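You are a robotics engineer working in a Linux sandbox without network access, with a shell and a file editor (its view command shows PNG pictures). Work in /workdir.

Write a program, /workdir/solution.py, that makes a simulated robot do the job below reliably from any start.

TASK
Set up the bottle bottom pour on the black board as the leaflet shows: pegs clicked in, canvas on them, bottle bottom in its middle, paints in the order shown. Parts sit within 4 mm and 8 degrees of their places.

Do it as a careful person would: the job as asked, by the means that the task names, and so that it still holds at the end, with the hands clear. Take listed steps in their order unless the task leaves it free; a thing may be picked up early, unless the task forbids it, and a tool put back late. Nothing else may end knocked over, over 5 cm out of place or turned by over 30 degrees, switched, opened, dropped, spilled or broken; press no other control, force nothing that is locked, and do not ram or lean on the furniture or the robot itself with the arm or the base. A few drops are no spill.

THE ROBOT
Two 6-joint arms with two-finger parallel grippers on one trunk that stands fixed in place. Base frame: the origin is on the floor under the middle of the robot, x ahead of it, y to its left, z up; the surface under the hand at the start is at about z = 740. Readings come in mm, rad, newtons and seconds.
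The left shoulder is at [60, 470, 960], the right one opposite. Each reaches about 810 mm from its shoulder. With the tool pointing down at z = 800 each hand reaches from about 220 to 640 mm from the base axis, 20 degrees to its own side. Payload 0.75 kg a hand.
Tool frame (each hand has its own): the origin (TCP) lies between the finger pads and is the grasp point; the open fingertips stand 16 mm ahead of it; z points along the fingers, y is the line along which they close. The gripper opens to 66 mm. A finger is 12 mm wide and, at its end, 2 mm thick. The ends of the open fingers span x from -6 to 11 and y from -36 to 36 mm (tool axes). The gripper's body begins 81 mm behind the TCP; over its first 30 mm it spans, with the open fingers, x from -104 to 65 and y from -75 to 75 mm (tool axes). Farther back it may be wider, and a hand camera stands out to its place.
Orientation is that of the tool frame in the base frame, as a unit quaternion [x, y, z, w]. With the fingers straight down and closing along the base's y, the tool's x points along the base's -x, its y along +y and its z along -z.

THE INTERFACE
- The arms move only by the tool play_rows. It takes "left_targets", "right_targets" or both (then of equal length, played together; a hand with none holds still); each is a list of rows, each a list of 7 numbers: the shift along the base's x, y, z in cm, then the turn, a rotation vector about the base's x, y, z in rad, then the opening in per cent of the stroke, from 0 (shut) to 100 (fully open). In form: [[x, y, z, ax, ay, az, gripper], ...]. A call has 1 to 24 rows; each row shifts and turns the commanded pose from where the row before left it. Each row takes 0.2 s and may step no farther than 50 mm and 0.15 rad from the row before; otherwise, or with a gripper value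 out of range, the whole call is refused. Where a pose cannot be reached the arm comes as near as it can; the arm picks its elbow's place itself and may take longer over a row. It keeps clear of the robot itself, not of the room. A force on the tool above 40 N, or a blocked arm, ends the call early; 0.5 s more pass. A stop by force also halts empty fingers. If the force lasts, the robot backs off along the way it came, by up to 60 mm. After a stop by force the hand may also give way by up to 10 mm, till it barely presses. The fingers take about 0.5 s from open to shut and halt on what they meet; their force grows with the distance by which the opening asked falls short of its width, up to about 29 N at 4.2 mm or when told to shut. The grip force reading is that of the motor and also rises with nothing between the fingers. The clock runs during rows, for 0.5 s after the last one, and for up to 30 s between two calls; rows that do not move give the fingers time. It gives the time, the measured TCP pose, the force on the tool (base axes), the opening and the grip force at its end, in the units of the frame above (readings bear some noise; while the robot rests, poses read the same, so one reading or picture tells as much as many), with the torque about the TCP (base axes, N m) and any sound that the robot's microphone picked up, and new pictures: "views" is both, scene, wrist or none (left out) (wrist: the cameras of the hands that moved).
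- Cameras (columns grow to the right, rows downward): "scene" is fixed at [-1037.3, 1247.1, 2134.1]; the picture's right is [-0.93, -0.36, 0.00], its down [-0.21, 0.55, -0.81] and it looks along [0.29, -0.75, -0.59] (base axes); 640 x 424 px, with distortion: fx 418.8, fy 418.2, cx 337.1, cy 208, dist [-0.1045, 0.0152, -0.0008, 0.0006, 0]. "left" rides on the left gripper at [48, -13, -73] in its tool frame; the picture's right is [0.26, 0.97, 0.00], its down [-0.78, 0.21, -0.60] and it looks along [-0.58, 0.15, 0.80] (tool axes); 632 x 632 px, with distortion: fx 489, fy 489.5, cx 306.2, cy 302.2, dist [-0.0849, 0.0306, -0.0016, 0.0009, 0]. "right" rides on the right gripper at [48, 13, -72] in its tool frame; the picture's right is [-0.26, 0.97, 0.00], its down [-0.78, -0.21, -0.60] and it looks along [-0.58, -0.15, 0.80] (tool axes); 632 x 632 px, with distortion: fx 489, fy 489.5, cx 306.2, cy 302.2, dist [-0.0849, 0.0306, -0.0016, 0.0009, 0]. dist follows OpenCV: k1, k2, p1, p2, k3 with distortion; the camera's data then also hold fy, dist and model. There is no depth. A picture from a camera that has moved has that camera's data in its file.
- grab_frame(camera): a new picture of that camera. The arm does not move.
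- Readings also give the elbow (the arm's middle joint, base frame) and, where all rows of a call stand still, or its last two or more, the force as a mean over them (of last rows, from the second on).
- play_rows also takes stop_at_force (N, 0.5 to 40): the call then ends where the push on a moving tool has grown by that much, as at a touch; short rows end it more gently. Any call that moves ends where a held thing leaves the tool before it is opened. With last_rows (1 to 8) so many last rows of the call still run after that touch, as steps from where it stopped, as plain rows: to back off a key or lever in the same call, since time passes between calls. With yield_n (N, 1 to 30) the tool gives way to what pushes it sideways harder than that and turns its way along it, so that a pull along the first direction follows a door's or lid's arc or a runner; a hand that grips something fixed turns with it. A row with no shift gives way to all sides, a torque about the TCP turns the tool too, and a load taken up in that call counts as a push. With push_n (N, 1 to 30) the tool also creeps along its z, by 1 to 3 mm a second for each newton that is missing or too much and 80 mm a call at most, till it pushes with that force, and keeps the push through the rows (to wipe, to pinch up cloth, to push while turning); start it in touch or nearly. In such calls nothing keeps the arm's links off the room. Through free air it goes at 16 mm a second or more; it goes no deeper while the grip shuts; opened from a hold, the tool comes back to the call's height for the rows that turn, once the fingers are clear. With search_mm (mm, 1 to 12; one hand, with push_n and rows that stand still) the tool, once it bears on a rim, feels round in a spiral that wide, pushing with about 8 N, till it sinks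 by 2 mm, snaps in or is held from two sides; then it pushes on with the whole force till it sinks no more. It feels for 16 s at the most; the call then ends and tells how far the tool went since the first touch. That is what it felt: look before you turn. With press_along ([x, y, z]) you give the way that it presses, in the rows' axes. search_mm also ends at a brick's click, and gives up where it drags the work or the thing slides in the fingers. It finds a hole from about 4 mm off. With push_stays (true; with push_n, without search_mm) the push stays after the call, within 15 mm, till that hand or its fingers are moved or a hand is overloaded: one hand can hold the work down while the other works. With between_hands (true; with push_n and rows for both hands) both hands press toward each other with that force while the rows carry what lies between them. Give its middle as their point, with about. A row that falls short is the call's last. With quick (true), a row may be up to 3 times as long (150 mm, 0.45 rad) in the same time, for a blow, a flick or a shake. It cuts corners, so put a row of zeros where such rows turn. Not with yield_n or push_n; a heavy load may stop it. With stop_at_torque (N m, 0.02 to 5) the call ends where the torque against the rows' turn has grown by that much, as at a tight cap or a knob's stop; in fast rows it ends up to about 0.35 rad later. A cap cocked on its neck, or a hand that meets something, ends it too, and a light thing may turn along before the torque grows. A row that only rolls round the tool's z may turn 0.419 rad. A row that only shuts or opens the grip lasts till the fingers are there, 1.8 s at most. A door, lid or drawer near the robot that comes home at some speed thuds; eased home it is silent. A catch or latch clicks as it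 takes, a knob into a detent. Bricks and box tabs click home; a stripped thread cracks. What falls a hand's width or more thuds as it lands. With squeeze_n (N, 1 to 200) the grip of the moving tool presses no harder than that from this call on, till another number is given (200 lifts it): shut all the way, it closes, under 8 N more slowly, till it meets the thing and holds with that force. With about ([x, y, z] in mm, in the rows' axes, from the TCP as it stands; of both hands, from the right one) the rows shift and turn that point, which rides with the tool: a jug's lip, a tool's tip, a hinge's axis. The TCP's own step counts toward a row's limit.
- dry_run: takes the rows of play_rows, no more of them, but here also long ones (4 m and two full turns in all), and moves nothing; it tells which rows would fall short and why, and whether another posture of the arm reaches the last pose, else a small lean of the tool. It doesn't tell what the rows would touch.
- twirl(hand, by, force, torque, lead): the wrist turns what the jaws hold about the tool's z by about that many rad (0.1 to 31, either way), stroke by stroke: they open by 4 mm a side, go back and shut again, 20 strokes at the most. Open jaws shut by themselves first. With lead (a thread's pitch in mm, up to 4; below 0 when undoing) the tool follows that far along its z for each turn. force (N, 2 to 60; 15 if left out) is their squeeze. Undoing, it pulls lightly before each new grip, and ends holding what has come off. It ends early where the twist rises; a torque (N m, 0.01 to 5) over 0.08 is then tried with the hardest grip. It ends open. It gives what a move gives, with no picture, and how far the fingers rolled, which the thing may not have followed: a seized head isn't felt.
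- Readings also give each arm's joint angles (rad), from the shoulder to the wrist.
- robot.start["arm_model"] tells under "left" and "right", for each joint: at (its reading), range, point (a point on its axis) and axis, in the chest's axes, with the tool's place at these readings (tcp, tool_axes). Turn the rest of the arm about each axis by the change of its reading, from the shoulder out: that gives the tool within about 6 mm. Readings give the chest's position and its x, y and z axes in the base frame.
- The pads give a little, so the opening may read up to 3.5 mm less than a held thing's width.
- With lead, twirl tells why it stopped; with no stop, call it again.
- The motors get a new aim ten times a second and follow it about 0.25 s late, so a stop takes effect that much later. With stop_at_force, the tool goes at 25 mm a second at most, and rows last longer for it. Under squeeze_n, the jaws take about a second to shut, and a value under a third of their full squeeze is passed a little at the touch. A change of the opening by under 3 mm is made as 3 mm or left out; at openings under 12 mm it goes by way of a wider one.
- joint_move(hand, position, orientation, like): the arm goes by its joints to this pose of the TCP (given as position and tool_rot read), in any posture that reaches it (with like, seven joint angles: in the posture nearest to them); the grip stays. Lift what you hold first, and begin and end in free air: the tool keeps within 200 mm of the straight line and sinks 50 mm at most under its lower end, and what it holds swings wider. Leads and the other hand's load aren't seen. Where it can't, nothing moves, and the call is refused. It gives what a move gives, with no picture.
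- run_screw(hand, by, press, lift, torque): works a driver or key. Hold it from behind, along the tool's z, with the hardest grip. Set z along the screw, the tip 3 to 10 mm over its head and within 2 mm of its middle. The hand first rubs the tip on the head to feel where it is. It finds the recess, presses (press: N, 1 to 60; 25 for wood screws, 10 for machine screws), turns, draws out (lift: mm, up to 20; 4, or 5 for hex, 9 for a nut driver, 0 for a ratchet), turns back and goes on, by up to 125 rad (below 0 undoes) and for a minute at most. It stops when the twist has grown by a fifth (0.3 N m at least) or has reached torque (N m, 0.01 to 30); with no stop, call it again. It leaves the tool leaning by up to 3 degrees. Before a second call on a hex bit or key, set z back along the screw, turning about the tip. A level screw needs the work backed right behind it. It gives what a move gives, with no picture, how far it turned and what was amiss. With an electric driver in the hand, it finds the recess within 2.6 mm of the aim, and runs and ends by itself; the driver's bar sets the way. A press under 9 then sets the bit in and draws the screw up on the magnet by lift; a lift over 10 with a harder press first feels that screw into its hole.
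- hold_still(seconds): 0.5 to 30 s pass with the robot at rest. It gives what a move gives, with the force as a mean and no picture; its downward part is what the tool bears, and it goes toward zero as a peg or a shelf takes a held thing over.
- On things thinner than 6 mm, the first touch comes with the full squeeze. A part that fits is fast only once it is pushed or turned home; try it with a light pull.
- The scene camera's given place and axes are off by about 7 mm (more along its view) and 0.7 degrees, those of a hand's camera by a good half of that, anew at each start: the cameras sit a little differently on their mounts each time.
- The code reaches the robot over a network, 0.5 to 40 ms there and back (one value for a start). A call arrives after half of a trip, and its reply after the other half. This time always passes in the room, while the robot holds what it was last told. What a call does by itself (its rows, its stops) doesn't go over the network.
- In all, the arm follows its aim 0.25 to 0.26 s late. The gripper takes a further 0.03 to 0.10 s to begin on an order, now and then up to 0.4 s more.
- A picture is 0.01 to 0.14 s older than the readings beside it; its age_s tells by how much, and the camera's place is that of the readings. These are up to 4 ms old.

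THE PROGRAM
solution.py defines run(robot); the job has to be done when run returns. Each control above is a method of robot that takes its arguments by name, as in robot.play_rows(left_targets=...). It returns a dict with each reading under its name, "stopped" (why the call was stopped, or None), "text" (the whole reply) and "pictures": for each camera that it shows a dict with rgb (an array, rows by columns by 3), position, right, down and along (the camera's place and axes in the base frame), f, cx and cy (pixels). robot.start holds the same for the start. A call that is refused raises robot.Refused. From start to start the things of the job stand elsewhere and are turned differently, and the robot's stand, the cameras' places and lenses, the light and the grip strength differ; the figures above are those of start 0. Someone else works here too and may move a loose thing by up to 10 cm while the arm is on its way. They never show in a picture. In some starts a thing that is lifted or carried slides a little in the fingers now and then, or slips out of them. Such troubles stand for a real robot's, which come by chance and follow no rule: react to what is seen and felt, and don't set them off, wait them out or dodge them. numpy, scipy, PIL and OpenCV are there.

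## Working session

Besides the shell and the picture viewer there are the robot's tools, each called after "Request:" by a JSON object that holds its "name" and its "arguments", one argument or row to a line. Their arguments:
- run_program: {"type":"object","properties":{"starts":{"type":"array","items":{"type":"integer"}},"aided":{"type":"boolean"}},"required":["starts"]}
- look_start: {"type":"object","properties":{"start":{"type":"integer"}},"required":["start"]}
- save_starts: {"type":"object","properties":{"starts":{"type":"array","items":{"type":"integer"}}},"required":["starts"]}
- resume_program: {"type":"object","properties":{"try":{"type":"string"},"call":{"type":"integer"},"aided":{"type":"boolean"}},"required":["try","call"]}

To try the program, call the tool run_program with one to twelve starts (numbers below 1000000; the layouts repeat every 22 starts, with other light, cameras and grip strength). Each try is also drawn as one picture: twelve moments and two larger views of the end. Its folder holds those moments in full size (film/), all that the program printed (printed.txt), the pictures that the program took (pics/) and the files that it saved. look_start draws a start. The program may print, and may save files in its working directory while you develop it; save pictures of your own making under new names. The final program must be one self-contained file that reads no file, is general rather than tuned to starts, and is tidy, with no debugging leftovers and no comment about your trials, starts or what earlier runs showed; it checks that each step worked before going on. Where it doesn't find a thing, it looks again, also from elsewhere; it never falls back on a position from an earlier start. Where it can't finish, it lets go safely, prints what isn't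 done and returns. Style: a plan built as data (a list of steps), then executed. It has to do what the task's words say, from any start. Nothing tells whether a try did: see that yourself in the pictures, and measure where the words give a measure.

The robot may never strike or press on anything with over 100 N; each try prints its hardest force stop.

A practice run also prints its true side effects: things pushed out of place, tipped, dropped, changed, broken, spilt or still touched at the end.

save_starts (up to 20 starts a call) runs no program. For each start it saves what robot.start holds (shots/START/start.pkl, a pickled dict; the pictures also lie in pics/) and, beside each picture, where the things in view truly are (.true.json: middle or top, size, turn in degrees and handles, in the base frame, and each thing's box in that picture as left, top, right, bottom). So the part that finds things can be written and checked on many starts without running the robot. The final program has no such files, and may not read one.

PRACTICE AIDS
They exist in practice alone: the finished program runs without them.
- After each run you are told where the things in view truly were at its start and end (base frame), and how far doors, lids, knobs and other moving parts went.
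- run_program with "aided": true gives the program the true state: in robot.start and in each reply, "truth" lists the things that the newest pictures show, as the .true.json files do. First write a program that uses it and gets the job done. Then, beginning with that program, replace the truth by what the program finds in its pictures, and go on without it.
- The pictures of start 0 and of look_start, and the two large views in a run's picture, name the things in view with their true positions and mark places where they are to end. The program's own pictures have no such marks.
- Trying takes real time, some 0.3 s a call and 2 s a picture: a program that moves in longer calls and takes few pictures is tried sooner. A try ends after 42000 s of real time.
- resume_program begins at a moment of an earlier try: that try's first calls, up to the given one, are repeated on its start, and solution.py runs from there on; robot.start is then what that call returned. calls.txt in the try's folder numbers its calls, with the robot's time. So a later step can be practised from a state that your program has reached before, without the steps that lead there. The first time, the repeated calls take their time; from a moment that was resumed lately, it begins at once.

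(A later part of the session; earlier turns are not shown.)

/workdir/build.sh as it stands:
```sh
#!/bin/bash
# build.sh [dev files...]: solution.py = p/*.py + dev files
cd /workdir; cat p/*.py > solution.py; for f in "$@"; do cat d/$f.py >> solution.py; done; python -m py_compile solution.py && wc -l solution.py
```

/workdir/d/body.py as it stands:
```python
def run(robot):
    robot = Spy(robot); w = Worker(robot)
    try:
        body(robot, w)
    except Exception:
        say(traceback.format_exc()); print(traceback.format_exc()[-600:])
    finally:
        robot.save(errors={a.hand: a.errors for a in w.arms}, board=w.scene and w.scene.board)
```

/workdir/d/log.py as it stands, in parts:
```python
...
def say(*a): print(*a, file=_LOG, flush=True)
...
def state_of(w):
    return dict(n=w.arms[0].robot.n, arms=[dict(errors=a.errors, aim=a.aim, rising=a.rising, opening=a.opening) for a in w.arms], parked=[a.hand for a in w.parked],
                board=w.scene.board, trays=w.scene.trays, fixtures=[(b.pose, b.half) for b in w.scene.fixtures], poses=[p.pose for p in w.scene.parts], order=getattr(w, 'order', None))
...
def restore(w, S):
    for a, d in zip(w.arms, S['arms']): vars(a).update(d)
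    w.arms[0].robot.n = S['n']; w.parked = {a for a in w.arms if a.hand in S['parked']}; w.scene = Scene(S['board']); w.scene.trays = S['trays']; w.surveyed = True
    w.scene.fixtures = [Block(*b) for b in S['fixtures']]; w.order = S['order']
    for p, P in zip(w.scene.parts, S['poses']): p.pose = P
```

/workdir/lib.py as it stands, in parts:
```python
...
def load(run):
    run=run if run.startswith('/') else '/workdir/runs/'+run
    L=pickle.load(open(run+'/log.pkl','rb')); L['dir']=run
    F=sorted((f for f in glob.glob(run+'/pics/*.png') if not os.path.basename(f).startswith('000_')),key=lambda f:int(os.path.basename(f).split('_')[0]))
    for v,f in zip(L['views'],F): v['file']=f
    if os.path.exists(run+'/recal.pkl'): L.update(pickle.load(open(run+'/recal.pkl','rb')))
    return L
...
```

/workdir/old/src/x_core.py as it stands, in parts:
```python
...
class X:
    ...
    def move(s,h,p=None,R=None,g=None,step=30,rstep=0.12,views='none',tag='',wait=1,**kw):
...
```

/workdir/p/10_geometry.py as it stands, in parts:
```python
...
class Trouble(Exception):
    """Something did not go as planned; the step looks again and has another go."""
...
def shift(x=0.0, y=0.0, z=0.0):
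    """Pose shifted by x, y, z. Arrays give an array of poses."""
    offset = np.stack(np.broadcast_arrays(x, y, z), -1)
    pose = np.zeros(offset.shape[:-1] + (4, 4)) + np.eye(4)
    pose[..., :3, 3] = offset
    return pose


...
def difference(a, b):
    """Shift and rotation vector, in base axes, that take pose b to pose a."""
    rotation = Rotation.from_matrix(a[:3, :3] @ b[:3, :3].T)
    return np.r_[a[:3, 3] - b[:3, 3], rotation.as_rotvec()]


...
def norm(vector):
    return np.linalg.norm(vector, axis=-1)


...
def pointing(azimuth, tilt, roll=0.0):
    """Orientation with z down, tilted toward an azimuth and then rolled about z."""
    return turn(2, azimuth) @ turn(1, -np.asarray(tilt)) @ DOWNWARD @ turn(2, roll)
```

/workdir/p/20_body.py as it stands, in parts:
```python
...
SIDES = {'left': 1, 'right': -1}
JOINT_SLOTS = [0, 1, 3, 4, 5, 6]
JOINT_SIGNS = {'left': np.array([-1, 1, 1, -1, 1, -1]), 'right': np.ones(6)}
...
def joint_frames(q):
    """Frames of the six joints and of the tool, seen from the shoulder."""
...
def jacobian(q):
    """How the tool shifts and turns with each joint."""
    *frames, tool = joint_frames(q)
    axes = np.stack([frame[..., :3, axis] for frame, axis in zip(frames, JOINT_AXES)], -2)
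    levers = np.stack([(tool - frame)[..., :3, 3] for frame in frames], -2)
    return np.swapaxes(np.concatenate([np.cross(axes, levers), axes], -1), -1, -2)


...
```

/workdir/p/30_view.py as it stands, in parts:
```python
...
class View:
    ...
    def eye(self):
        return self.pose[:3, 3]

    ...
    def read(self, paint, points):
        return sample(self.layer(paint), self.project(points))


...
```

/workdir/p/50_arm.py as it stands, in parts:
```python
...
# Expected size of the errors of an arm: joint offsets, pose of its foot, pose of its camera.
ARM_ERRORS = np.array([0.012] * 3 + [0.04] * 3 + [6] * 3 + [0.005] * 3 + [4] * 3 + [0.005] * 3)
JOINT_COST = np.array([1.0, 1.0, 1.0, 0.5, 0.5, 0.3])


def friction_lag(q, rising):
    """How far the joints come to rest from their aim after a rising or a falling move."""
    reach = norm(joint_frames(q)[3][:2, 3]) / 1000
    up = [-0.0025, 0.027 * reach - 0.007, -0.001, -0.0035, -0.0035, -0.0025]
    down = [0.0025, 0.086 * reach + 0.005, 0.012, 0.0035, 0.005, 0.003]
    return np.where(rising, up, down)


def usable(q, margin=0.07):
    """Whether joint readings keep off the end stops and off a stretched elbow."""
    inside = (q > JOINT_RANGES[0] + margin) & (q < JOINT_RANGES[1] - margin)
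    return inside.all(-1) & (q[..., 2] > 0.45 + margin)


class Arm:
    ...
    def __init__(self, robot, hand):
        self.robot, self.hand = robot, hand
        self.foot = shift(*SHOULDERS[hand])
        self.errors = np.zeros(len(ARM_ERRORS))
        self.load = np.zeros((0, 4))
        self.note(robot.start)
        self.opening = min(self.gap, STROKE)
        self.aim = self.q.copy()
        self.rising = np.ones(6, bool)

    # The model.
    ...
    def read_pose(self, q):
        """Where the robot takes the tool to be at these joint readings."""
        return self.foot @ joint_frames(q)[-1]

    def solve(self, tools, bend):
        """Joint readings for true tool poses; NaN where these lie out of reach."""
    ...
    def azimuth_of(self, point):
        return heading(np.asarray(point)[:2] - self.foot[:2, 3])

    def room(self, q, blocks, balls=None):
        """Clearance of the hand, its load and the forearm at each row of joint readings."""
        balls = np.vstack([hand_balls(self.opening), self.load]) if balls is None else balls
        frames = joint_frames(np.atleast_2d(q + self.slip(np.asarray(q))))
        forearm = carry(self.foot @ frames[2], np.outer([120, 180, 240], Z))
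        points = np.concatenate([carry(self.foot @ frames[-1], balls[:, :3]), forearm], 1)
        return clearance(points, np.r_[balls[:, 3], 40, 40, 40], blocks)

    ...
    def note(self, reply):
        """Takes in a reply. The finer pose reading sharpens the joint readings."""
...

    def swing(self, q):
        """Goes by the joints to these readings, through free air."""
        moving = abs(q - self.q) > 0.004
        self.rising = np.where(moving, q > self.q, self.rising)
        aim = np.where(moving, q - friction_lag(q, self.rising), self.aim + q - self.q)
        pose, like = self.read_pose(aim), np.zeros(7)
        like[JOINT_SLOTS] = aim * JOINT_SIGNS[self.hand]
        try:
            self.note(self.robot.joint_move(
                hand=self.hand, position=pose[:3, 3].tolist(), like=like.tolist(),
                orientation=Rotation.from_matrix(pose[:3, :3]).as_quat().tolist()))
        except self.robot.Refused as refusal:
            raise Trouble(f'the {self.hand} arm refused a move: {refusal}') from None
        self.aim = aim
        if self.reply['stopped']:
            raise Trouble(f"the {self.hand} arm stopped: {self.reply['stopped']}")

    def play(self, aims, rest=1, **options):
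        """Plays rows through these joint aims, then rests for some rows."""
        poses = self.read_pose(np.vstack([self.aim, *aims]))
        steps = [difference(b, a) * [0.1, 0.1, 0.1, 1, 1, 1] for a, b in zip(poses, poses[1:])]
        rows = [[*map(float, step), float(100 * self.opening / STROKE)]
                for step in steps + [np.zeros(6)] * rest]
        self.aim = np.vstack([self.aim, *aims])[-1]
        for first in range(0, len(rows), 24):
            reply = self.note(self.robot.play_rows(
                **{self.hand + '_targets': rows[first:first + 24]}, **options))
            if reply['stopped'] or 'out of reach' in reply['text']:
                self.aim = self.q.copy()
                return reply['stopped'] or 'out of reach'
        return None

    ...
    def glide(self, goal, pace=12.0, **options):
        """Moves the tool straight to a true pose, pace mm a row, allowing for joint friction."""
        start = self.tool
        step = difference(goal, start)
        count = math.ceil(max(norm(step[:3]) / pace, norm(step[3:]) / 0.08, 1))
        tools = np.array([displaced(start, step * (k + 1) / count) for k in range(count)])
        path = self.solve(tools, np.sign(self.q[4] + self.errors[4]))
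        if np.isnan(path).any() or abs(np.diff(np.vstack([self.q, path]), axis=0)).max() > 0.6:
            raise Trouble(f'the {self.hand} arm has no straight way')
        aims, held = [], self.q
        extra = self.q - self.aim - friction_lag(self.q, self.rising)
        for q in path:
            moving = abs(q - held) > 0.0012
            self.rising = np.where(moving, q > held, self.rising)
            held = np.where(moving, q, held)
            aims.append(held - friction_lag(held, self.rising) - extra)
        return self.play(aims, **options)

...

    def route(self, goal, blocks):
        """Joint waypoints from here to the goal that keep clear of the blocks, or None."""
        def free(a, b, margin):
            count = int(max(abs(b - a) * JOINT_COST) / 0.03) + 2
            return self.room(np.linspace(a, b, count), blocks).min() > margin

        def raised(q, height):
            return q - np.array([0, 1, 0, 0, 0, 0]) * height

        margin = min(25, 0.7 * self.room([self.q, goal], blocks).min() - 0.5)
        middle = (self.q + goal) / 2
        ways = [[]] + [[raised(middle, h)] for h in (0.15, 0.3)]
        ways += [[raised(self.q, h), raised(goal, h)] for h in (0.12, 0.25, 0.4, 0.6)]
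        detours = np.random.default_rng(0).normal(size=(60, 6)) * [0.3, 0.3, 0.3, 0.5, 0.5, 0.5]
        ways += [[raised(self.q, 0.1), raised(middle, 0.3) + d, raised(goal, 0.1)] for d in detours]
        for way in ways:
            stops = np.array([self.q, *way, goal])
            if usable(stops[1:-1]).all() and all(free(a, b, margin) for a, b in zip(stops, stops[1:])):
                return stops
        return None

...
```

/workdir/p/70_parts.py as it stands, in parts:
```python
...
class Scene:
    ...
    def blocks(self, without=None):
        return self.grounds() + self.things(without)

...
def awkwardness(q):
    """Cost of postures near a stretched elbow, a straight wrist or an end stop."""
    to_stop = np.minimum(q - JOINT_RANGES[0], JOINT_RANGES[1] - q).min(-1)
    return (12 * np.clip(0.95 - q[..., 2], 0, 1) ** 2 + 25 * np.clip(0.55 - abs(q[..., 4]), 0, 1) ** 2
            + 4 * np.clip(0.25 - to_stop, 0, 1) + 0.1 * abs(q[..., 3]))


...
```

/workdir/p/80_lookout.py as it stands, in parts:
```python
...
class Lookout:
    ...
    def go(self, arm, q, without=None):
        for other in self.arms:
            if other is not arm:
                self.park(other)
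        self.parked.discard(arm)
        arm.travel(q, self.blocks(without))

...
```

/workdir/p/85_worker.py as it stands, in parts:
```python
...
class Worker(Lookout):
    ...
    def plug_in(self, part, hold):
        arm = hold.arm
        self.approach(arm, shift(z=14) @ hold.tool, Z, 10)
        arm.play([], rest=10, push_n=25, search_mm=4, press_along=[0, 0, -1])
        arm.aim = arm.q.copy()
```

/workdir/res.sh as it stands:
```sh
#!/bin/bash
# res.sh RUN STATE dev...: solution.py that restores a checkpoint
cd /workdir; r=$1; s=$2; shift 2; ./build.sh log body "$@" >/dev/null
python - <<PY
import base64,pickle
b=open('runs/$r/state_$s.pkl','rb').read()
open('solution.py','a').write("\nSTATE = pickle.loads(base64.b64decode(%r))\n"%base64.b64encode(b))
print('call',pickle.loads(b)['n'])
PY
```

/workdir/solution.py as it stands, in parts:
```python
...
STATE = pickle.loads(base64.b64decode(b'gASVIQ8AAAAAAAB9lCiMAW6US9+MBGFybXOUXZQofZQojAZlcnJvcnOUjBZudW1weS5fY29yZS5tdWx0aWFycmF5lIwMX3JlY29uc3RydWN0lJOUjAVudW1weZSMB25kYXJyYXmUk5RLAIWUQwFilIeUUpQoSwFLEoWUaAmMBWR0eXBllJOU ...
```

Request:
{"name": "resume_program", "arguments": {
  "try": "015_start0",
  "call": 223,
  "aided": true
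}}

```text
start 0: the program ran to its end; ended at 359 s after 66 calls; force stops 0; side effects: none; picture: runs/016_start0/film.png
truly, at the start (base frame, mm): black pouring board middle [436.0, -47.0, 750.0], turned -91.0 degrees; small blank canvas middle [495.0, 250.0, 787.0], turned -91.0 degrees; small bottle bottom middle [338.0, -253.0, 762.0], turned -73.0 degrees; navy paint pot middle [395.0, -517.0, 760.0], turned 4.0 degrees; white paint pot middle [486.0, -294.0, 775.0], turned -133.0 degrees; turquoise paint pot middle [583.0, -441.0, 775.0], turned 34.0 degrees; green paint pot middle [348.0, -350.0, 775.0], turned -91.0 degrees; yellow paint pot middle [499.0, -393.0, 775.0], turned 24.0 degrees; red peg middle [384.0, 318.0, 758.0], turned -78.0 degrees; red peg middle [522.0, 125.0, 749.0], turned -108.0 degrees; paint pot board middle [448.0, -350.0, 744.0], turned -90.0 degrees; canvas board middle [445.0, 252.0, 759.0], turned -91.0 degrees; pouring leaflet middle [786.0, -30.0, 873.0], turned -93.0 degrees
truly, at the end (base frame, mm): black pouring board middle [436.0, -47.0, 750.0], turned -91.0 degrees; small blank canvas middle [495.0, 250.0, 787.0], turned -91.0 degrees; small bottle bottom middle [338.0, -253.0, 762.0], turned -73.0 degrees; navy paint pot middle [395.0, -517.0, 760.0], turned 4.0 degrees; white paint pot middle [486.0, -294.0, 775.0], turned -133.0 degrees; turquoise paint pot middle [583.0, -441.0, 775.0], turned 34.0 degrees; green paint pot middle [348.0, -350.0, 775.0], turned -91.0 degrees; yellow paint pot middle [499.0, -393.0, 775.0], turned 24.0 degrees; red peg middle [495.0, 419.0, 749.0], turned 90.0 degrees; red peg middle [385.0, 316.0, 759.0], turned -57.0 degrees; red peg middle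 [314.0, -11.0, 770.0], turned -84.0 degrees; canvas board middle [445.0, 252.0, 759.0], turned -91.0 degrees; paint pot board middle [448.0, -350.0, 744.0], turned -90.0 degrees
```

```bash
cd /workdir; cat runs/016_start0/dev.txt | cut -c1-420; ls runs/016_start0/pics | tail -12
```

```text
peg 2 left g35 tilt 0 cost 1.5 -> left g35 tilt 0 cost 0.5
  v0 confirm [0.2 -0.2 -0.1 | 0.0 -5.4 0.4]
    #229 glide err [-0.4 0.7 0.3 | 0.1 0.0 -0.3] F[2. 0. 7.]
    #230 glide err [1.1 -1.2 -0.6 | -0.2 -0.2 0.3] F[-6.  4.  5.]
    #231 glide err [-2.0 0.6 -0.8 | 0.3 0.5 -0.9] F[ 7. -4. -8.]
    #232 glide err [-0.9 0.0 0.5 | -0.0 0.0 0.1] F[ 7. -2. -6.]
    #233 glide err [2.5 -1.2 1.2 | -0.2 -0.6 0.3] F[-7.  4.  3.]
    #234 glide err [-2.6 0.6 -0.5 | 0.3 0.5 -0.1] F[-1.  0.  7.]
    #235 glide err [2.1 -1.0 0.2 | -0.1 -0.3 0.1] F[-4.  0.  4.]
    #236 glide err [-0.5 0.5 -0.7 | 0.0 -0.0 0.0] F[ 6. -4. -9.]
    #237 glide err [-0.1 -0.5 0.0 | -0.1 0.3 0.0] F[ -2.   0. -10.]
  #237 approach err [-0.1 -0.5 0.0 | -0.1 0.3 0.0]
  #238 shut gap 33.9 F[-0.  1. -3.]
    #239 glide err [-1.3 1.0 -0.2 | 0.0 0.3 -0.1] F[ -1.  -0. -10.]
  v1 in hand [0.0 0.1 0.5 | 0.0 -4.4 -0.4]
  v2 in hand [-0.5 0.1 1.0 | 0.2 -0.2 0.1]
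    #245 glide err [-0.7 0.5 0.3 | 0.0 0.0 0.5] F[2. 1. 6.]
    #246 glide err [0.3 0.9 -0.8 | 0.3 0.1 0.3] F[-12.   1.   2.]
    #247 glide err [-0.2 0.2 -1.3 | -0.0 0.0 -0.2] F[14. -1. -6.]
    #248 glide err [-0.6 0.3 0.7 | -0.1 -0.0 -0.0] F[12. -0. -7.]
    #249 glide err [0.6 1.3 1.8 | 0.2 -0.2 -0.1] F[-10.   2.   2.]
    #250 glide err [0.9 -0.7 -1.3 | -0.3 0.1 0.0] F[ 3. -0.  3.]
    #251 glide err [0.3 1.2 0.1 | 0.2 -0.0 0.1] F[12. -1. -7.]
    #252 glide err [-0.5 -0.7 0.2 | -0.3 -0.1 0.2] F[ 9. -1. -7.]
    #253 glide err [0.5 1.3 1.4 | 0.3 0.1 -0.0] F[-8.  1.  3.]
    #254 glide err [-0.2 0.4 -0.3 | 0.0 -0.1 0.1] F[1. 0. 4.]
  #254 approach err [-0.2 0.4 -0.3 | 0.0 -0.1 0.1]
   #255 None the left tool went since the first touch: [0.9, -0.4, -1.4]
after push [0.3 -0.9 -4.1 | -0.4 -0.1 0.6] [ 4.  0. 15.] 18, -0.049, 1.122, 0.002]
right_elbow: [-24.0, -472.0, 1254.1]
left joints allow a turn about the tool's z of: [4.538, -1.396]
the left tool went since the first touch: [0.9, -0.4, -1.4]
chest position: [-0.2, -0.3, 959.9]
chest axes: [[1.0, 0.0, 0.0004], [0.0, 1.0, 0.0002], [-0.0004, -0.0002, 1.0]]
    #257 glide err [-0.2 0.8 -3.9 | 0.2 -0.0 -0.5] F[ 0. -0. -7.]
  v3 confirm False
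peg 3 left g35 tilt 10 cost 1.7 -> left g35 tilt 0 cost 0.5
  v4 confirm [0.0 0.0 -0.4 | -0.6 -1.5 0.2]
    #264 glide err [-0.6 1.3 -0.8 | 0.3 0.2 -0.0] F[ 4. -2.  4.]
    #265 glide err [1.3 -0.9 0.4 | -0.2 -0.2 0.1] F[-5.  4.  2.]
    #266 glide err [-1.2 0.0 -1.3 | 0.0 0.2 0.1] F[ 18. -11.  -5.]
    #267 glide err [0.2 -0.1 1.5 | 0.1 -0.1 -0.1] F[ 6. -3. -6.]
    #268 glide err [-2.3 0.4 -2.7 | -0.0 0.2 -0.1] F[-5.  2.  2.]
    #269 glide err [1.3 -1.6 3.7 | -0.1 -0.2 0.2] F[-16.  10.   4.]
    #270 glide err [-0.3 0.1 -1.9 | -0.1 -0.1 0.2] F[ 8. -7.  4.]
    #271 glide err [-0.8 0.4 -0.9 | 0.1 0.1 0.1] F[-8.  4.  2.]
    #272 glide err [0.1 0.4 0.2 | 0.1 0.1 0.1] F[-17.   9.   3.]
  #272 approach err [0.1 0.4 0.2 | 0.1 0.1 0.1]
  #273 shut gap 33.9 F[-7.  5.  2.]
    #274 glide err [1.4 0.3 -0.2 | 0.2 -0.5 0.1] F[ 3. -1. -6.]
  v5 in hand [-0.7 -0.1 1.6 | 0.6 15.3 -0.3]
  v6 in hand [0.6 -0.1 -1.0 | 0.1 -20.3 0.4]
    #279 glide err [0.0 -0.9 0.9 | -0.8 0.0 0.0] F[-8. 19.  1.]
    #280 glide err [-0.6 -0.4 1.0 | 0.1 0.0 -0.0] F[-9. 19.  1.]
    #281 glide err [-0.7 1.3 -3.7 | 0.2 0.1 -0.0] F[ 1. -5.  4.]
    #282 glide err [1.1 -1.4 4.2 | -0.0 -0.2 0.1] F[-1.  2. -7.]
    #283 glide err [-0.1 0.4 -2.0 | -0.0 0.1 0.2] F[ 10. -21.  -4.]
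    #284 glide err [-0.8 1.2 -0.5 | 0.1 0.2 -0.3] F[-2.  3.  4.]
    #285 glide err [0.7 -0.1 0.3 | -0.1 -0.1 -0.2] F[-8. 16.  2.]
  #285 approach err [0.7 -0.1 0.3 | -0.1 -0.1 -0.2]
   #286 None the left tool went since the first touch: [0.8, 0.4, -3.6]
after push [2.3 -0.9 -3.0 | -1.9 -1.5 0.5] [ 13. -20.   9.]  0.0, 2.218, -0.049, 1.124, 0.002]
right_elbow: [-25.0, -472.0, 1254.0]
left joints allow a turn about the tool's z of: [2.618, -3.491]
the left tool went since the first touch: [0.8, 0.4, -3.6]
chest position: [0.2, -0.2, 959.9]
chest axes: [[1.0, 0.0, 0.0], [0.0, 1.0, 0.0001], [0.0, -0.0001, 1.0]]
    #288 glide err [-9.8 5.4 -8.7 | 1.6 1.2 -0.6] F[ 2. -3. -6.]
  v7 confirm False
279_left.json
279_left.png
295_left.json
295_left.png
300_left.json
300_left.png
313_left.json
313_left.png
316_left.json
316_left.png
329_left.json
329_left.png
```

```bash
cd /workdir; cat >> d/log.py <<'EOF'
MOVES = []
def _rec(name):
    f = getattr(Arm, name)
    def g(a, *x, **k):
        q0, aim0 = a.q.copy(), a.aim.copy(); r = f(a, *x, **k)
        MOVES.append(dict(kind=name, hand=a.hand, q0=q0, aim0=aim0, aims=np.array(x[0]) if x else None, aim=a.aim.copy(), q=a.q.copy(), n=a.robot.n, F=a.reply[a.hand + '_force'], t=a.reply['time'], opts=k)); return r
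    setattr(Arm, name, g)
_rec('play'); _rec('swing')
EOF
sed -i 's/robot.save(errors/robot.save(moves=MOVES, errors/' d/body.py
cat > d/e2.py <<'EOF'
def body(robot, w):
    restore(w, STATE); S = w.scene; a = w.arms[0]
    for P in (shift(380, 300, 850) @ pointing(-0.5, 0.3), shift(500, 0, 830) @ pointing(-0.8, 0.8)):
        w.go(a, a.solve(P, 1)); say('posture', (a.q * 1000).round())
        for j in range(6):
            e = np.eye(6)[j]; o = []
            step = [0.003, 0.008, 0.004, 0.003, 0.003, 0.003][j]
            q0, aim0 = a.q.copy(), a.aim.copy()
            for k in [1] * 7 + [-1] * 9 + [1] * 2:
                a.play([a.aim + e * step * k], rest=1); o.append('%.0f:%.1f' % ((a.aim - aim0)[j] * 1000, (a.q - q0)[j] * 1000))
            say('joint', j, 'lag0 %.1f' % ((q0 - aim0)[j] * 1000), ' '.join(o))
EOF
./res.sh 015_start0 ready trace e2
```

```text
call 223
```

Request:
{"name": "resume_program", "arguments": {
  "try": "015_start0",
  "call": 223
}}

```text
start 0: the program ran to its end; ended at 460 s after 222 calls; force stops 0; side effects: none; picture: runs/017_start0/film.png
truly, at the start (base frame, mm): black pouring board middle [436.0, -47.0, 750.0], turned -91.0 degrees; small blank canvas middle [495.0, 250.0, 787.0], turned -91.0 degrees; small bottle bottom middle [338.0, -253.0, 762.0], turned -73.0 degrees; navy paint pot middle [395.0, -517.0, 760.0], turned 4.0 degrees; white paint pot middle [486.0, -294.0, 775.0], turned -133.0 degrees; turquoise paint pot middle [583.0, -441.0, 775.0], turned 34.0 degrees; green paint pot middle [348.0, -350.0, 775.0], turned -91.0 degrees; yellow paint pot middle [499.0, -393.0, 775.0], turned 24.0 degrees; red peg middle [384.0, 318.0, 758.0], turned -78.0 degrees; red peg middle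 [522.0, 125.0, 749.0], turned -108.0 degrees; paint pot board middle [448.0, -350.0, 744.0], turned -90.0 degrees; canvas board middle [445.0, 252.0, 759.0], turned -91.0 degrees; pouring leaflet middle [786.0, -30.0, 873.0], turned -93.0 degrees
truly, at the end (base frame, mm): black pouring board middle [436.0, -47.0, 750.0], turned -91.0 degrees; small blank canvas middle [495.0, 250.0, 787.0], turned -91.0 degrees; small bottle bottom middle [338.0, -253.0, 762.0], turned -73.0 degrees; navy paint pot middle [395.0, -517.0, 760.0], turned 4.0 degrees; white paint pot middle [486.0, -294.0, 775.0], turned -133.0 degrees; turquoise paint pot middle [583.0, -441.0, 775.0], turned 34.0 degrees; green paint pot middle [348.0, -350.0, 775.0], turned -91.0 degrees; yellow paint pot middle [499.0, -393.0, 775.0], turned 24.0 degrees; red peg middle [384.0, 318.0, 758.0], turned -78.0 degrees; canvas board middle [445.0, 252.0, 759.0], turned -91.0 degrees; pouring leaflet middle [786.0, -30.0, 873.0], turned -93.0 degrees; paint pot board middle [448.0, -350.0, 744.0], turned -90.0 degrees
```

```bash
cd /workdir; cat runs/017_start0/dev.txt | cut -c1-420
```

```text
posture [-475.  112. 2234.  -22.  525.   46.]
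joint 0 lag0 1.8 3:-0.2 6:0.1 9:5.5 12:9.2 15:11.5 18:13.5 21:19.8 18:20.4 15:19.0 12:16.5 9:11.5 6:8.3 3:6.2 0:2.9 -3:-0.6 -6:-0.9 -3:-0.9 0:-0.9
joint 1 lag0 6.3 8:0.2 16:6.6 24:16.9 32:24.9 40:31.5 48:41.5 56:50.9 48:51.2 40:51.2 32:51.2 24:50.8 16:43.6 8:36.7 0:26.9 -8:20.2 -16:11.1 -8:10.6 0:9.5
joint 2 lag0 4.0 4:1.5 8:2.6 12:7.5 16:8.3 20:14.9 24:16.1 28:22.2 24:22.7 20:21.9 16:21.4 12:14.1 8:10.3 4:10.5 0:5.4 -4:-1.9 -8:-5.0 -4:-3.9 0:-3.7
joint 3 lag0 6.1 3:0.7 6:0.7 9:9.3 12:10.3 15:10.8 18:19.3 21:19.2 18:19.2 15:10.3 12:10.3 9:10.3 6:1.6 3:-1.2 0:-1.2 -3:-2.6 -6:-2.6 -3:-4.9 0:-4.9
joint 4 lag0 2.2 3:0.0 6:4.2 9:4.2 12:7.3 15:9.4 18:9.4 21:9.4 18:8.9 15:9.0 12:9.0 9:7.0 6:7.0 3:7.8 0:7.0 -3:-2.8 -6:-2.8 -3:-2.8 0:-5.3
joint 5 lag0 -0.9 3:0.1 6:0.1 9:0.3 12:0.3 15:21.5 18:21.5 21:21.3 18:31.0 15:31.0 12:18.4 9:18.3 6:18.5 3:18.7 0:18.7 -3:9.3 -6:6.0 -3:-5.9 0:-6.1
posture [-815.  767. 1382.   56.  220.  -65.]
joint 0 lag0 1.8 3:-0.2 6:0.3 9:5.4 12:8.2 15:9.1 18:14.7 21:16.7 18:16.6 15:15.0 12:11.7 9:8.4 6:8.1 3:4.9 0:1.4 -3:-2.0 -6:-5.1 -3:-5.3 0:-5.2
joint 1 lag0 13.4 8:1.6 16:7.2 24:15.7 32:24.0 40:32.5 48:39.7 56:47.0 48:47.2 40:47.7 32:47.2 24:47.3 16:46.9 8:46.3 0:40.8 -8:30.1 -16:26.7 -8:27.1 0:26.5
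joint 2 lag0 2.9 4:1.2 8:4.6 12:4.7 16:9.5 20:15.0 24:18.9 28:21.9 24:21.9 20:22.8 16:20.9 12:19.7 8:17.6 4:14.8 0:6.0 -4:2.1 -8:-0.8 -4:-1.2 0:-0.9
joint 3 lag0 3.7 3:5.7 6:13.3 9:14.5 12:21.9 15:26.3 18:10.1 21:10.1 18:9.4 15:9.4 12:23.3 9:23.2 6:5.4 3:5.4 0:-11.2 -3:-11.1 -6:-15.7 -3:-15.6 0:-15.6
joint 4 lag0 5.5 3:0.0 6:0.2 9:0.9 12:1.3 15:6.8 18:15.7 21:15.5 18:16.5 15:16.6 12:16.5 9:13.7 6:13.6 3:-0.6 0:-0.6 -3:-0.5 -6:0.1 -3:-0.1 0:-0.1
joint 5 lag0 -4.8 3:-1.3 6:-1.4 9:-1.4 12:22.7 15:3.7 18:3.7 21:3.7 18:3.0 15:3.0 12:2.9 9:3.5 6:3.4 3:3.4 0:3.4 -3:6.7 -6:-11.0 -3:-13.8 0:4.7
```

```bash
cd /workdir; cat > t2.py <<'EOF'
from lib import *
L=load('017_start0'); R={x[3]:x[2] for x in L['log']}
D=[]
for m in L['moves']:
    if m['kind']!='play': continue
    r=R[m['n']]; h=m['hand']; w=np.r_[np.array(r[h+'_force'])/1000,r[h+'_wrist_torque']]
    D.append((m['q']-m['aim'],jacobian(m['q']).T@w,m['q']))
lag,tau,q=map(np.array,zip(*D)); second=q[:,0]<-0.7
for j in range(6):
    A=np.c_[tau[:,j],~second,second]; c=np.linalg.lstsq(A,lag[:,j]*1000,rcond=None)[0]
    print(j,c,'res',(A@c-lag[:,j]*1000).std().round(2),'lag sd',(lag[:,j]*1000).std().round(2),'tau range',tau[:,j].min().round(2),tau[:,j].max().round(2))
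EOF
python t2.py
```

```text
0 [ 0.66  0.32 -0.45] res 1.52 lag sd 1.6 tau range -1.28 1.43
1 [ 7.44 13.39 22.69] res 5.15 lag sd 11.97 tau range -3.07 4.01
2 [1.37 3.52 3.19] res 2.13 lag sd 2.69 tau range -2.93 3.26
3 [ 3.05 -0.16  2.21] res 9.66 lag sd 9.74 tau range -0.17 0.21
4 [2.98 2.86 4.27] res 2.63 lag sd 3.24 tau range -1.35 1.67
5 [88.41  0.58 -2.05] res 9.33 lag sd 10.3 tau range -0.09 0.16
```

```bash
cd /workdir; python - <<'EOF'
s=open('/workdir/p/50_arm.py').read()
a=s.index('def friction_lag('); b=s.index('def usable(')
s=s[:a]+'''# Joints stick and slip, so smaller corrections than these are not tried.
FINEST_STEP = np.array([0.0009, 0.001, 0.0014, 0.005, 0.003, 0.012])
MOST_TRIM = np.array([0.003, 0.014, 0.007, 0.005, 0.005, 0.005])


def friction_lag(q):
    """How far the joints come to rest from their aim: after a falling and after a rising move."""
    reach = norm(joint_frames(q)[3][:2, 3]) / 1000
    return np.array([[0.002, 0.1 * reach + 0.004, 0.01, 0.002, 0.006, 0.002],
                     [-0.002, 0.025 * reach - 0.0075, -0.001, -0.002, -0.002, -0.002]])


'''+s[b:]
s=s.replace("ARM_ERRORS = np.array([0.012] * 3 + [0.04] * 3 + [6] * 3 + [0.005] * 3 + [4] * 3 + [0.005] * 3)\nJOINT_COST = np.array([1.0, 1.0, 1.0, 0.5, 0.5, 0.3])\n\n\n","ARM_ERRORS = np.array([0.012] * 3 + [0.04] * 3 + [6] * 3 + [0.005] * 3 + [4] * 3 + [0.005] * 3)\nJOINT_COST = np.array([1.0, 1.0, 1.0, 0.5, 0.5, 0.3])\n")
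s=s.replace("        self.rising = np.ones(6, bool)\n","        self.trim = np.zeros((2, 6))\n")
a=s.index('    def swing(self, q):'); b=s.index('    def play(')
s=s[:a]+'''    def lag(self, q, rising):
        falling_lag, rising_lag = friction_lag(q) + self.trim
        return np.where(rising, rising_lag, falling_lag)

    def aim_joints(self, aim):
        pose, like = self.read_pose(aim), np.zeros(7)
        like[JOINT_SLOTS] = aim * JOINT_SIGNS[self.hand]
        try:
            self.note(self.robot.joint_move(
                hand=self.hand, position=pose[:3, 3].tolist(), like=like.tolist(),
                orientation=Rotation.from_matrix(pose[:3, :3]).as_quat().tolist()))
        except self.robot.Refused as refusal:
            raise Trouble(f'the {self.hand} arm refused a move: {refusal}') from None
        self.aim = aim
        if self.reply['stopped']:
            raise Trouble(f"the {self.hand} arm stopped: {self.reply['stopped']}")

    def swing(self, q):
        """Goes by the joints to these readings, through free air."""
        self.aim_joints(q - self.lag(q, q > self.q))

    def relax(self):
        """Aims the joints at where they are, so that the hand presses on nothing."""
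        self.aim_joints(self.q - (friction_lag(self.q) + self.trim).mean(0))

'''+s[b:]
a=s.index('        aims, held = [], self.q'); b=s.index('    def route(')
s=s[:a]+'''        aims, held, way = [self.aim], self.q, np.zeros(6)
        for q in path:
            moving = abs(q - held) > FINEST_STEP
            turning = moving & (np.sign(q - held) != way)
            way = np.where(moving, np.sign(q - held), way)
            if len(aims) == 1:
                aims.append(np.where(turning, held - self.lag(held, way > 0), self.aim))
            held = np.where(moving, q, held)
            aims.append(np.where(moving, q - self.lag(q, way > 0), aims[-1]))
        stopped = self.play(aims[1:], **options)
        if not stopped:
            self.trim += 0.5 * (self.q - held) * [way < 0, way > 0]
            self.trim = np.clip(self.trim, -MOST_TRIM, MOST_TRIM)
        return stopped

    def settle(self, goal, tolerance=1.0, tries=5):
        """Corrects the tool's pose in free air until the readings agree with the goal."""
        for _ in range(tries):
            error = difference(goal, self.tool)
            if norm(error[:3]) < tolerance and norm(error[3:]) < 0.025 * tolerance:
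                break
            self.glide(goal)

'''+s[b:]
open('/workdir/p/50_arm.py','w').write(s)
s=open('/workdir/d/log.py').read()
s=s.replace("rising=a.rising","trim=a.trim")
open('/workdir/d/log.py','w').write(s)
s=open('/workdir/p/85_worker.py').read()
s=s.replace("        arm.aim = arm.q.copy()\n","        arm.relax()\n")
open('/workdir/p/85_worker.py','w').write(s)
EOF
cat > d/e2.py <<'EOF'
def body(robot, w):
    restore(w, STATE); S = w.scene; rng = np.random.default_rng(1)
    for a in w.arms:
      s = SIDES[a.hand]
      for k in range(8):
        while True:
            p = np.array([rng.uniform(300, 600), s * rng.uniform(-120, 450), 850]); P = shift(*p) @ pointing(a.azimuth_of(p) + rng.uniform(-1, 1), rng.uniform(0, 1), rng.uniform(-3, 3))
            q = a.solve(np.array([P, shift(z=45) @ P]), 1)
            if np.isfinite(q).all() and awkwardness(q).max() < 1.5 and a.room(q, w.blocks()).min() > 15: break
        w.go(a, q[1]); o = []
        for d, pace in ((20, 12), (0, 4)):
            G = shift(z=d) @ P; a.glide(G, pace); e = [norm(difference(a.tool, G)[:3])]
            while e[-1] > 1 and len(e) < 6: a.glide(G); e.append(norm(difference(a.tool, G)[:3]))
            o.append(str(np.round(e, 1)))
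        P0 = a.tool; a.relax(); o.append('relax %.1f' % norm(difference(a.tool, P0)[:3]))
        G = shift(z=45) @ P; a.glide(G, 6); o.append('up %.1f' % norm(difference(a.tool, G)[:3]))
        say(a.hand, *o, (a.trim * 1000).round().astype(int).tolist())
EOF
./res.sh 015_start0 ready trace e2
```

```text
call 223
```

Request:
{"name": "resume_program", "arguments": {
  "try": "015_start0",
  "call": 223
}}

```text
start 0: the program ran to its end; ended at 502 s after 182 calls; force stops 0; side effects: none; picture: runs/018_start0/film.png
truly, at the start (base frame, mm): black pouring board middle [436.0, -47.0, 750.0], turned -91.0 degrees; small blank canvas middle [495.0, 250.0, 787.0], turned -91.0 degrees; small bottle bottom middle [338.0, -253.0, 762.0], turned -73.0 degrees; navy paint pot middle [395.0, -517.0, 760.0], turned 4.0 degrees; white paint pot middle [486.0, -294.0, 775.0], turned -133.0 degrees; turquoise paint pot middle [583.0, -441.0, 775.0], turned 34.0 degrees; green paint pot middle [348.0, -350.0, 775.0], turned -91.0 degrees; yellow paint pot middle [499.0, -393.0, 775.0], turned 24.0 degrees; red peg middle [384.0, 318.0, 758.0], turned -78.0 degrees; red peg middle [522.0, 125.0, 749.0], turned -108.0 degrees; paint pot board middle [448.0, -350.0, 744.0], turned -90.0 degrees; canvas board middle [445.0, 252.0, 759.0], turned -91.0 degrees; pouring leaflet middle [786.0, -30.0, 873.0], turned -93.0 degrees
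truly, at the end (base frame, mm): black pouring board middle [436.0, -47.0, 750.0], turned -91.0 degrees; small blank canvas middle [495.0, 250.0, 787.0], turned -91.0 degrees; small bottle bottom middle [338.0, -253.0, 762.0], turned -73.0 degrees; navy paint pot middle [395.0, -517.0, 760.0], turned 4.0 degrees; white paint pot middle [486.0, -294.0, 775.0], turned -133.0 degrees; green paint pot middle [348.0, -350.0, 775.0], turned -91.0 degrees; yellow paint pot middle [499.0, -393.0, 775.0], turned 24.0 degrees; red peg middle [307.0, 348.0, 758.0], turned -31.0 degrees; red peg middle [384.0, 318.0, 758.0], turned -78.0 degrees; red peg middle [522.0, 125.0, 749.0], turned -108.0 degrees; canvas board middle [445.0, 252.0, 759.0], turned -91.0 degrees; pouring leaflet middle [786.0, -30.0, 873.0], turned -93.0 degrees
```

```bash
cd /workdir; cat runs/018_start0/dev.txt | cut -c1-420
```

```text
left [1.1 1.4 0.7] [0.6] relax 0.4 up 0.8 [[2, 0, 2, 5, 0, 4], [0, 1, -2, 0, -5, -4]]
left [0.5] [1.9 1.8 1.6 1.1 1.1 1.7] relax 1.6 up 1.2 [[0, -2, 2, -1, -3, -1], [1, 1, 1, 4, -3, -5]]
left [1.] [0.9] relax 0.4 up 2.6 [[0, -4, 2, -1, -1, -1], [1, 1, 0, 4, -3, -5]]
left [0.4] [1.4 3.4 1.3 1.6 1.7 1.9] relax 0.1 up 0.6 [[0, -2, -1, 0, 4, 5], [1, 2, -4, 0, 2, -2]]
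left [1.4 0.8] [1.  1.3 0.8] relax 0.3 up 1.6 [[2, -5, 3, 0, 3, 3], [1, -1, -3, 1, -2, -2]]
left [1.3 1.6 1.7 1.7 2.4 1. ] [0.8] relax 0.8 up 0.3 [[2, -5, 2, 1, -1, 3], [0, -2, 3, 3, -2, -2]]
left [0.6] [1.1 1.3 0.5] relax 1.3 up 1.3 [[2, -3, 1, 3, -3, -3], [0, 0, 1, 5, -3, -4]]
left [0.9] [0.2] relax 1.4 up 2.4 [[2, 0, 2, 0, -5, 1], [2, -1, 1, 1, -2, -5]]
right [1.4 1.4 2.8 3.3 1.7 3. ] [1.3 3.  1.8 2.2 2.  1.2] relax 0.5 up 1.3 [[0, -5, 5, 0, -1, 5], [-1, 1, 3, -3, -1, -4]]
right [2.6 1.4 0.6] [1.1 1.4 1.2 1.7 1.8 1.9] relax 0.2 up 1.3 [[2, -5, 6, 2, 0, 3], [-1, -2, -2, -5, -4, -4]]
right [1.5 1.2 1.5 1.8 0.8] [0.3] relax 0.5 up 1.1 [[2, 0, 2, -1, -2, -3], [-2, 0, -1, -3, -3, -2]]
right [0.4] [0.6] relax 0.9 up 0.4 [[1, 1, 0, 0, -1, -4], [-2, -2, 0, 2, 0, -3]]
right [2.2 4.6 7.  1. ] [2.8 1.4 0.9] relax 0.9 up 1.8 [[1, -3, -2, -1, 1, 0], [-3, 0, -7, -1, 4, -3]]
right [2.4 4.1 2.2 1.6 3.3 1.8] [0.9] relax 0.2 up 2.1 [[2, -3, 1, 0, 1, 2], [-1, 1, -3, -4, 4, -5]]
right [2.8 3.1 1.7 0.5] [1.2 1.3 0.5] relax 0.2 up 2.2 [[-1, -2, 4, 1, -4, 4], [-1, 0, -1, -2, -5, -4]]
right [1.8 1.1 1.  3.  1.3 1.7] [1.9 0.9] relax 0.5 up 1.8 [[1, -4, 5, 4, 0, 5], [0, 0, 0, -5, -3, 0]]
```

```bash
cd /workdir; cat > t2.py <<'EOF'
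from lib import *
L=load('018_start0'); M=[m for m in L['moves'] if m['kind']=='play' and m['hand']=='right' and len(m['aims'])]
f=lambda v:' '.join('%5.1f'%x for x in v*1000)
for m in M[:9]+M[29:38]:
    print(m['n'],len(m['aims']),'q2 %.2f q4 %.2f'%(m['q'][2],m['q'][4]),'daim',f(m['aim']-m['aim0']),'| dq',f(m['q']-m['q0']),'| lag',f(m['q']-m['aim']))
EOF
python t2.py
```

```text
309 3 q2 1.05 q4 0.64 daim   0.1  31.5  37.8  31.7 -53.5 -43.2 | dq   0.3  28.9  25.0  24.5 -51.8 -27.4 | lag  -2.7   3.7   3.4  -7.1   5.9   9.5
310 2 q2 1.05 q4 0.63 daim   0.0   1.3 -11.0   2.6   0.0   0.0 | dq   0.3   0.8   3.4   7.2  -7.0  -8.8 | lag  -2.4   3.2  17.7  -2.5  -1.1   0.8
311 2 q2 1.05 q4 0.64 daim   0.0   0.9  -3.9   0.0   8.0   0.0 | dq   0.4   2.7  -3.6  -0.1   8.9  -0.1 | lag  -2.0   5.1  18.0  -2.6  -0.2   0.7
312 2 q2 1.04 q4 0.64 daim   0.0 -54.8  -2.0   0.0   0.0   0.0 | dq   0.9  -3.5  -8.9  -6.4   0.5   7.3 | lag  -1.0  56.5  11.1  -9.0   0.3   8.0
313 2 q2 1.04 q4 0.64 daim  -4.0  54.3  14.7   0.0   0.0   0.0 | dq  -0.2   3.3   7.1   8.8  -2.7  -8.8 | lag   2.8   5.4   3.5  -0.2  -2.4  -0.8
314 2 q2 1.04 q4 0.64 daim   0.0   0.0 -12.3   0.0   0.0   0.0 | dq  -1.3   4.4  -3.6   8.3   3.4  -8.7 | lag   1.5   9.8  12.3   8.1   1.0  -9.5
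315 6 q2 1.05 q4 0.61 daim   0.0  28.5  25.8  23.7 -47.3 -28.3 | dq  -0.2  29.4   5.1   7.1 -34.5  -7.1 | lag   1.2  10.6  -8.4  -8.6  13.8  11.8
316 2 q2 1.05 q4 0.60 daim   0.0 -52.7   5.4   5.7  -3.9 -10.1 | dq   0.1  -7.1   6.3  10.7  -6.7 -14.1 | lag   1.4  56.2  -7.5  -3.6  11.1   7.8
317 2 q2 1.06 q4 0.59 daim   0.0  49.9   2.2   0.0   0.0   0.0 | dq  -0.4   1.8   9.6  -0.4  -9.2 -10.2 | lag   0.9   8.1  -0.2  -3.9   2.0  -2.5
346 9 q2 2.44 q4 0.89 daim   0.0 -172.0 -38.9 -173.1  60.9 256.7 | dq   0.2 -155.8 -32.6 -173.0  55.8 252.6 | lag   0.2  30.1  11.8  -2.6  -5.4  -3.3
350 4 q2 2.46 q4 0.65 daim  -7.8  98.6  52.0 -63.2 -95.3  83.6 | dq  -3.8  72.8  39.5 -56.9 -93.8  71.7 | lag   3.0  -0.9  -3.6   7.7   7.3 -11.3
351 6 q2 2.49 q4 0.57 daim   7.9  62.3  25.6 -73.3 -76.5  85.7 | dq   1.4  58.1  29.3 -80.9 -80.1  93.9 | lag  -3.4  -5.2   0.1   0.2   3.8  -3.2
353 9 q2 2.42 q4 0.74 daim  -4.0 -143.7 -72.2 140.4 177.2 -169.1 | dq  -2.3 -127.6 -70.1 141.2 179.6 -166.0 | lag   2.1  29.1   7.8   5.0   1.8  -3.1
359 3 q2 0.71 q4 1.14 daim   0.0  10.1  75.4   4.1 -79.9 -12.9 | dq   2.7   4.8  71.3   3.3 -81.8  -5.4 | lag  -0.2   5.5   3.1  -5.6   2.6   5.8
360 2 q2 0.71 q4 1.14 daim  -6.4   0.0 -11.3   2.9   0.0   0.0 | dq  -2.5   5.8  -2.3   5.4  -0.1  -5.0 | lag   3.6  11.3  12.0  -3.1   2.6   0.7
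361 2 q2 0.71 q4 1.14 daim   0.0 -57.2  -1.0   0.0   0.0   0.0 | dq  -1.1 -18.3   0.9   1.0   0.7  -1.3 | lag   2.5  50.2  14.0  -2.1   3.3  -0.6
362 2 q2 0.71 q4 1.14 daim   0.0  57.1  -1.5   0.0   0.0   0.0 | dq   0.2  13.3  -1.9   2.1  -4.1   0.5 | lag   2.7   6.3  13.5  -0.1  -0.8  -0.1
363 6 q2 0.74 q4 1.09 daim   0.0  15.1  48.6   0.0 -51.0   0.0 | dq  -2.6  17.3  33.1  -4.2 -47.3   0.5 | lag   0.1   8.5  -2.0  -4.2   2.9   0.4
```

```bash
cd /workdir; cat > d/e2.py <<'EOF'
def body(robot, w):
    restore(w, STATE); S = w.scene; a = w.arms[1]; f = lambda v: ' '.join('%5.1f' % x for x in v * 1000)
    w.go(a, a.solve(shift(560, -50, 850) @ pointing(0.7, 0.55), 1))
    def go(name, fn):
        q0 = a.q.copy(); fn(); say(name, 'dq', f(a.q - q0), '| lag', f(a.q - a.aim))
    for k in range(3): go('rest ', lambda: a.play([], rest=2))
    for k in range(2): go('jm 0 ', lambda: a.aim_joints(a.aim.copy()))
    for k in range(2): go('rest ', lambda: a.play([], rest=2))
    for s in [1] * 4 + [-1] * 6: go('row j1 %+d' % s, lambda: a.play([a.aim + s * 0.015 * np.eye(6)[1]]))
    for s in [1] * 6 + [-1] * 6: go('jm  j1 %+d' % s, lambda: a.aim_joints(a.aim + s * 0.015 * np.eye(6)[1]))
    for s in [1] * 5 + [-1] * 5: go('jm  all %+d' % s, lambda: a.aim_joints(a.aim + s * 0.004))
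    go('rest ', lambda: a.play([], rest=2))
EOF
./res.sh 015_start0 ready trace e2
```

```text
call 223
```

Request:
{"name": "resume_program", "arguments": {
  "try": "015_start0",
  "call": 223
}}

```text
start 0: the program ran to its end; ended at 288 s after 44 calls; force stops 0; side effects: none; picture: runs/019_start0/film.png
truly, at the start (base frame, mm): black pouring board middle [436.0, -47.0, 750.0], turned -91.0 degrees; small blank canvas middle [495.0, 250.0, 787.0], turned -91.0 degrees; small bottle bottom middle [338.0, -253.0, 762.0], turned -73.0 degrees; navy paint pot middle [395.0, -517.0, 760.0], turned 4.0 degrees; white paint pot middle [486.0, -294.0, 775.0], turned -133.0 degrees; turquoise paint pot middle [583.0, -441.0, 775.0], turned 34.0 degrees; green paint pot middle [348.0, -350.0, 775.0], turned -91.0 degrees; yellow paint pot middle [499.0, -393.0, 775.0], turned 24.0 degrees; red peg middle [384.0, 318.0, 758.0], turned -78.0 degrees; red peg middle [522.0, 125.0, 749.0], turned -108.0 degrees; paint pot board middle [448.0, -350.0, 744.0], turned -90.0 degrees; canvas board middle [445.0, 252.0, 759.0], turned -91.0 degrees; pouring leaflet middle [786.0, -30.0, 873.0], turned -93.0 degrees
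truly, at the end (base frame, mm): black pouring board middle [436.0, -47.0, 750.0], turned -91.0 degrees; small blank canvas middle [495.0, 250.0, 787.0], turned -91.0 degrees; small bottle bottom middle [338.0, -253.0, 762.0], turned -73.0 degrees; navy paint pot middle [395.0, -517.0, 760.0], turned 4.0 degrees; white paint pot middle [486.0, -294.0, 775.0], turned -133.0 degrees; turquoise paint pot middle [583.0, -441.0, 775.0], turned 34.0 degrees; green paint pot middle [348.0, -350.0, 775.0], turned -91.0 degrees; yellow paint pot middle [499.0, -393.0, 775.0], turned 24.0 degrees; red peg middle [307.0, 348.0, 758.0], turned -31.0 degrees; red peg middle [384.0, 318.0, 758.0], turned -78.0 degrees; red peg middle [522.0, 125.0, 749.0], turned -108.0 degrees; pouring leaflet middle [786.0, -30.0, 873.0], turned -93.0 degrees; canvas board middle [445.0, 252.0, 759.0], turned -91.0 degrees; paint pot board middle [448.0, -350.0, 744.0], turned -90.0 degrees
```

```bash
cd /workdir; cat runs/019_start0/dev.txt | cut -c1-420
```

```text
rest  dq   0.1  -0.0   0.1   0.0  -1.3   0.0 | lag  -1.1  11.2   6.1  -2.3  13.5   0.1
rest  dq   0.3   0.2  -0.8   0.1  -0.7  -1.0 | lag  -0.9  11.4   5.3  -2.2  12.7  -0.9
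rest  dq  -0.1   0.1  -0.6  -0.0  -0.1  -0.0 | lag  -0.9  11.5   4.7  -2.2  12.6  -1.0
jm 0  dq   0.1   0.9  -1.6   0.0   0.5   0.0 | lag  -0.8  12.3   3.1  -2.2  13.1  -0.9
jm 0  dq  -0.1   0.2  -0.4   0.3  -0.2   0.8 | lag  -0.9  12.6   2.7  -1.9  12.8  -0.2
rest  dq   0.2   0.1  -0.3   0.0  -0.1   0.1 | lag  -0.7  12.6   2.4  -1.8  12.7  -0.1
rest  dq   0.2   0.9  -1.6   0.0   0.3   0.1 | lag  -0.4  13.5   0.8  -1.8  13.0  -0.0
row j1 +1 dq   0.0   6.4   2.2   4.2  -5.7  -0.5 | lag  -0.4   4.9   3.0   2.4   7.3  -0.5
row j1 +1 dq   0.1  19.3  -2.2  -1.8   1.1   0.4 | lag  -0.3   9.2   0.8   0.6   8.4  -0.1
row j1 +1 dq  -0.1   9.3   2.8  -3.6 -10.1   2.2 | lag  -0.4   3.5   3.6  -3.0  -1.6   2.1
row j1 +1 dq   0.6  17.2   0.3  -0.3   3.0   1.3 | lag   0.2   5.7   4.0  -3.4   1.3   3.5
row j1 -1 dq  -0.2   0.8   0.5   0.4   3.7  -1.0 | lag   0.0  21.5   4.5  -2.9   5.0   2.5
row j1 -1 dq  -0.2  -0.2   0.2   1.4  -1.0   0.3 | lag  -0.2  36.3   4.7  -1.5   4.1   2.8
row j1 -1 dq  -0.1   0.4  -1.3   0.2   5.2  -0.9 | lag  -0.3  51.7   3.3  -1.3   9.2   1.9
row j1 -1 dq   0.3 -10.7  -0.6  -0.2   0.2  -0.2 | lag  -0.0  55.9   2.7  -1.5   9.4   1.7
row j1 -1 dq   0.2 -21.6   3.0  -4.0  -5.7   1.8 | lag   0.2  49.4   5.7  -5.4   3.8   3.5
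row j1 -1 dq   0.2 -10.9  -0.8   0.9   0.6  -0.6 | lag   0.4  53.5   4.9  -4.5   4.4   2.9
jm  j1 +1 dq  -0.1  -0.6   0.3  -0.2  -3.0   0.7 | lag   0.4  37.9   5.2  -4.7   1.4   3.6
jm  j1 +1 dq  -0.0  -0.6  -0.1   0.7   1.7  -0.7 | lag   0.4  22.3   5.1  -4.0   3.0   2.9
jm  j1 +1 dq   0.3  -0.1   0.5  -1.2  -3.1   0.1 | lag   0.6   7.2   5.6  -5.2  -0.1   2.9
jm  j1 +1 dq   0.0  10.8   1.2   1.6  -3.0   1.0 | lag   0.7   2.9   6.8  -3.6  -3.1   3.9
jm  j1 +1 dq  -0.4  19.3   0.5   2.1   7.2  -0.4 | lag   0.3   7.2   7.3  -1.5   4.1   3.5
jm  j1 +1 dq   0.1  12.0   0.3  -3.4  -3.7  -0.4 | lag   0.4   4.3   7.6  -4.9   0.4   3.1
jm  j1 -1 dq   0.2   1.0  -0.9  -0.4   1.9   0.1 | lag   0.6  20.3   6.8  -5.4   2.3   3.2
jm  j1 -1 dq   0.0   0.1  -0.8   3.7   5.9   0.3 | lag   0.7  35.4   5.9  -1.6   8.2   3.5
jm  j1 -1 dq  -0.2  -0.5   0.5  -5.4  -0.4   2.3 | lag   0.5  49.9   6.4  -7.1   7.8   5.8
jm  j1 -1 dq  -0.2  -8.8  -0.8   1.4  -0.3  -0.9 | lag   0.3  56.1   5.6  -5.7   7.5   4.9
jm  j1 -1 dq   0.2 -16.8   0.4  -2.4  -1.6   1.6 | lag   0.5  54.3   6.0  -8.0   5.8   6.5
jm  j1 -1 dq   0.0 -12.7  -1.1   2.9   4.1  -0.5 | lag   0.5  56.6   4.9  -5.1   9.9   6.0
jm  all +1 dq   1.5  -3.2   2.6   1.6  -5.6   1.2 | lag  -2.0  49.5   3.5  -7.5   0.3   3.2
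jm  all +1 dq   2.4  -1.0   2.2   9.7   2.5  -0.1 | lag  -3.6  44.4   1.7  -1.7  -1.2  -0.8
jm  all +1 dq   3.8  -0.2   0.6   1.1   8.3   3.8 | lag  -3.8  40.3  -1.7  -4.7   3.2  -1.1
jm  all +1 dq   5.4  -0.8   5.1   2.0  -0.5   4.8 | lag  -2.4  35.5  -0.6  -6.6  -1.3  -0.3
jm  all +1 dq   3.9   0.1   1.5   6.8   4.7  -0.5 | lag  -2.5  31.7  -3.2  -3.8  -0.6  -4.8
jm  all -1 dq   0.3   0.2   1.9   5.1   0.1  -1.4 | lag   1.8  35.9   2.7   5.2   3.5  -2.2
jm  all -1 dq  -3.0  -0.5   0.1  -6.8   0.4  -1.1 | lag   2.8  39.4   6.8   2.4   7.9   0.7
jm  all -1 dq  -4.4  -0.3  -0.5  -0.0  -3.8  -4.2 | lag   2.3  43.1  10.4   6.4   8.1   0.6
jm  all -1 dq  -4.8  -0.1  -1.9  -2.2  -4.4  -2.7 | lag   1.6  47.0  12.5   8.3   7.7   1.8
jm  all -1 dq  -3.4  -1.0  -4.2  -9.1  -6.9   0.1 | lag   2.1  50.1  12.3   3.2   4.8   5.9
rest  dq  -0.3   0.3  -1.8   0.4  -1.4  -0.1 | lag   1.8  50.4  10.5   3.6   3.5   5.7
```

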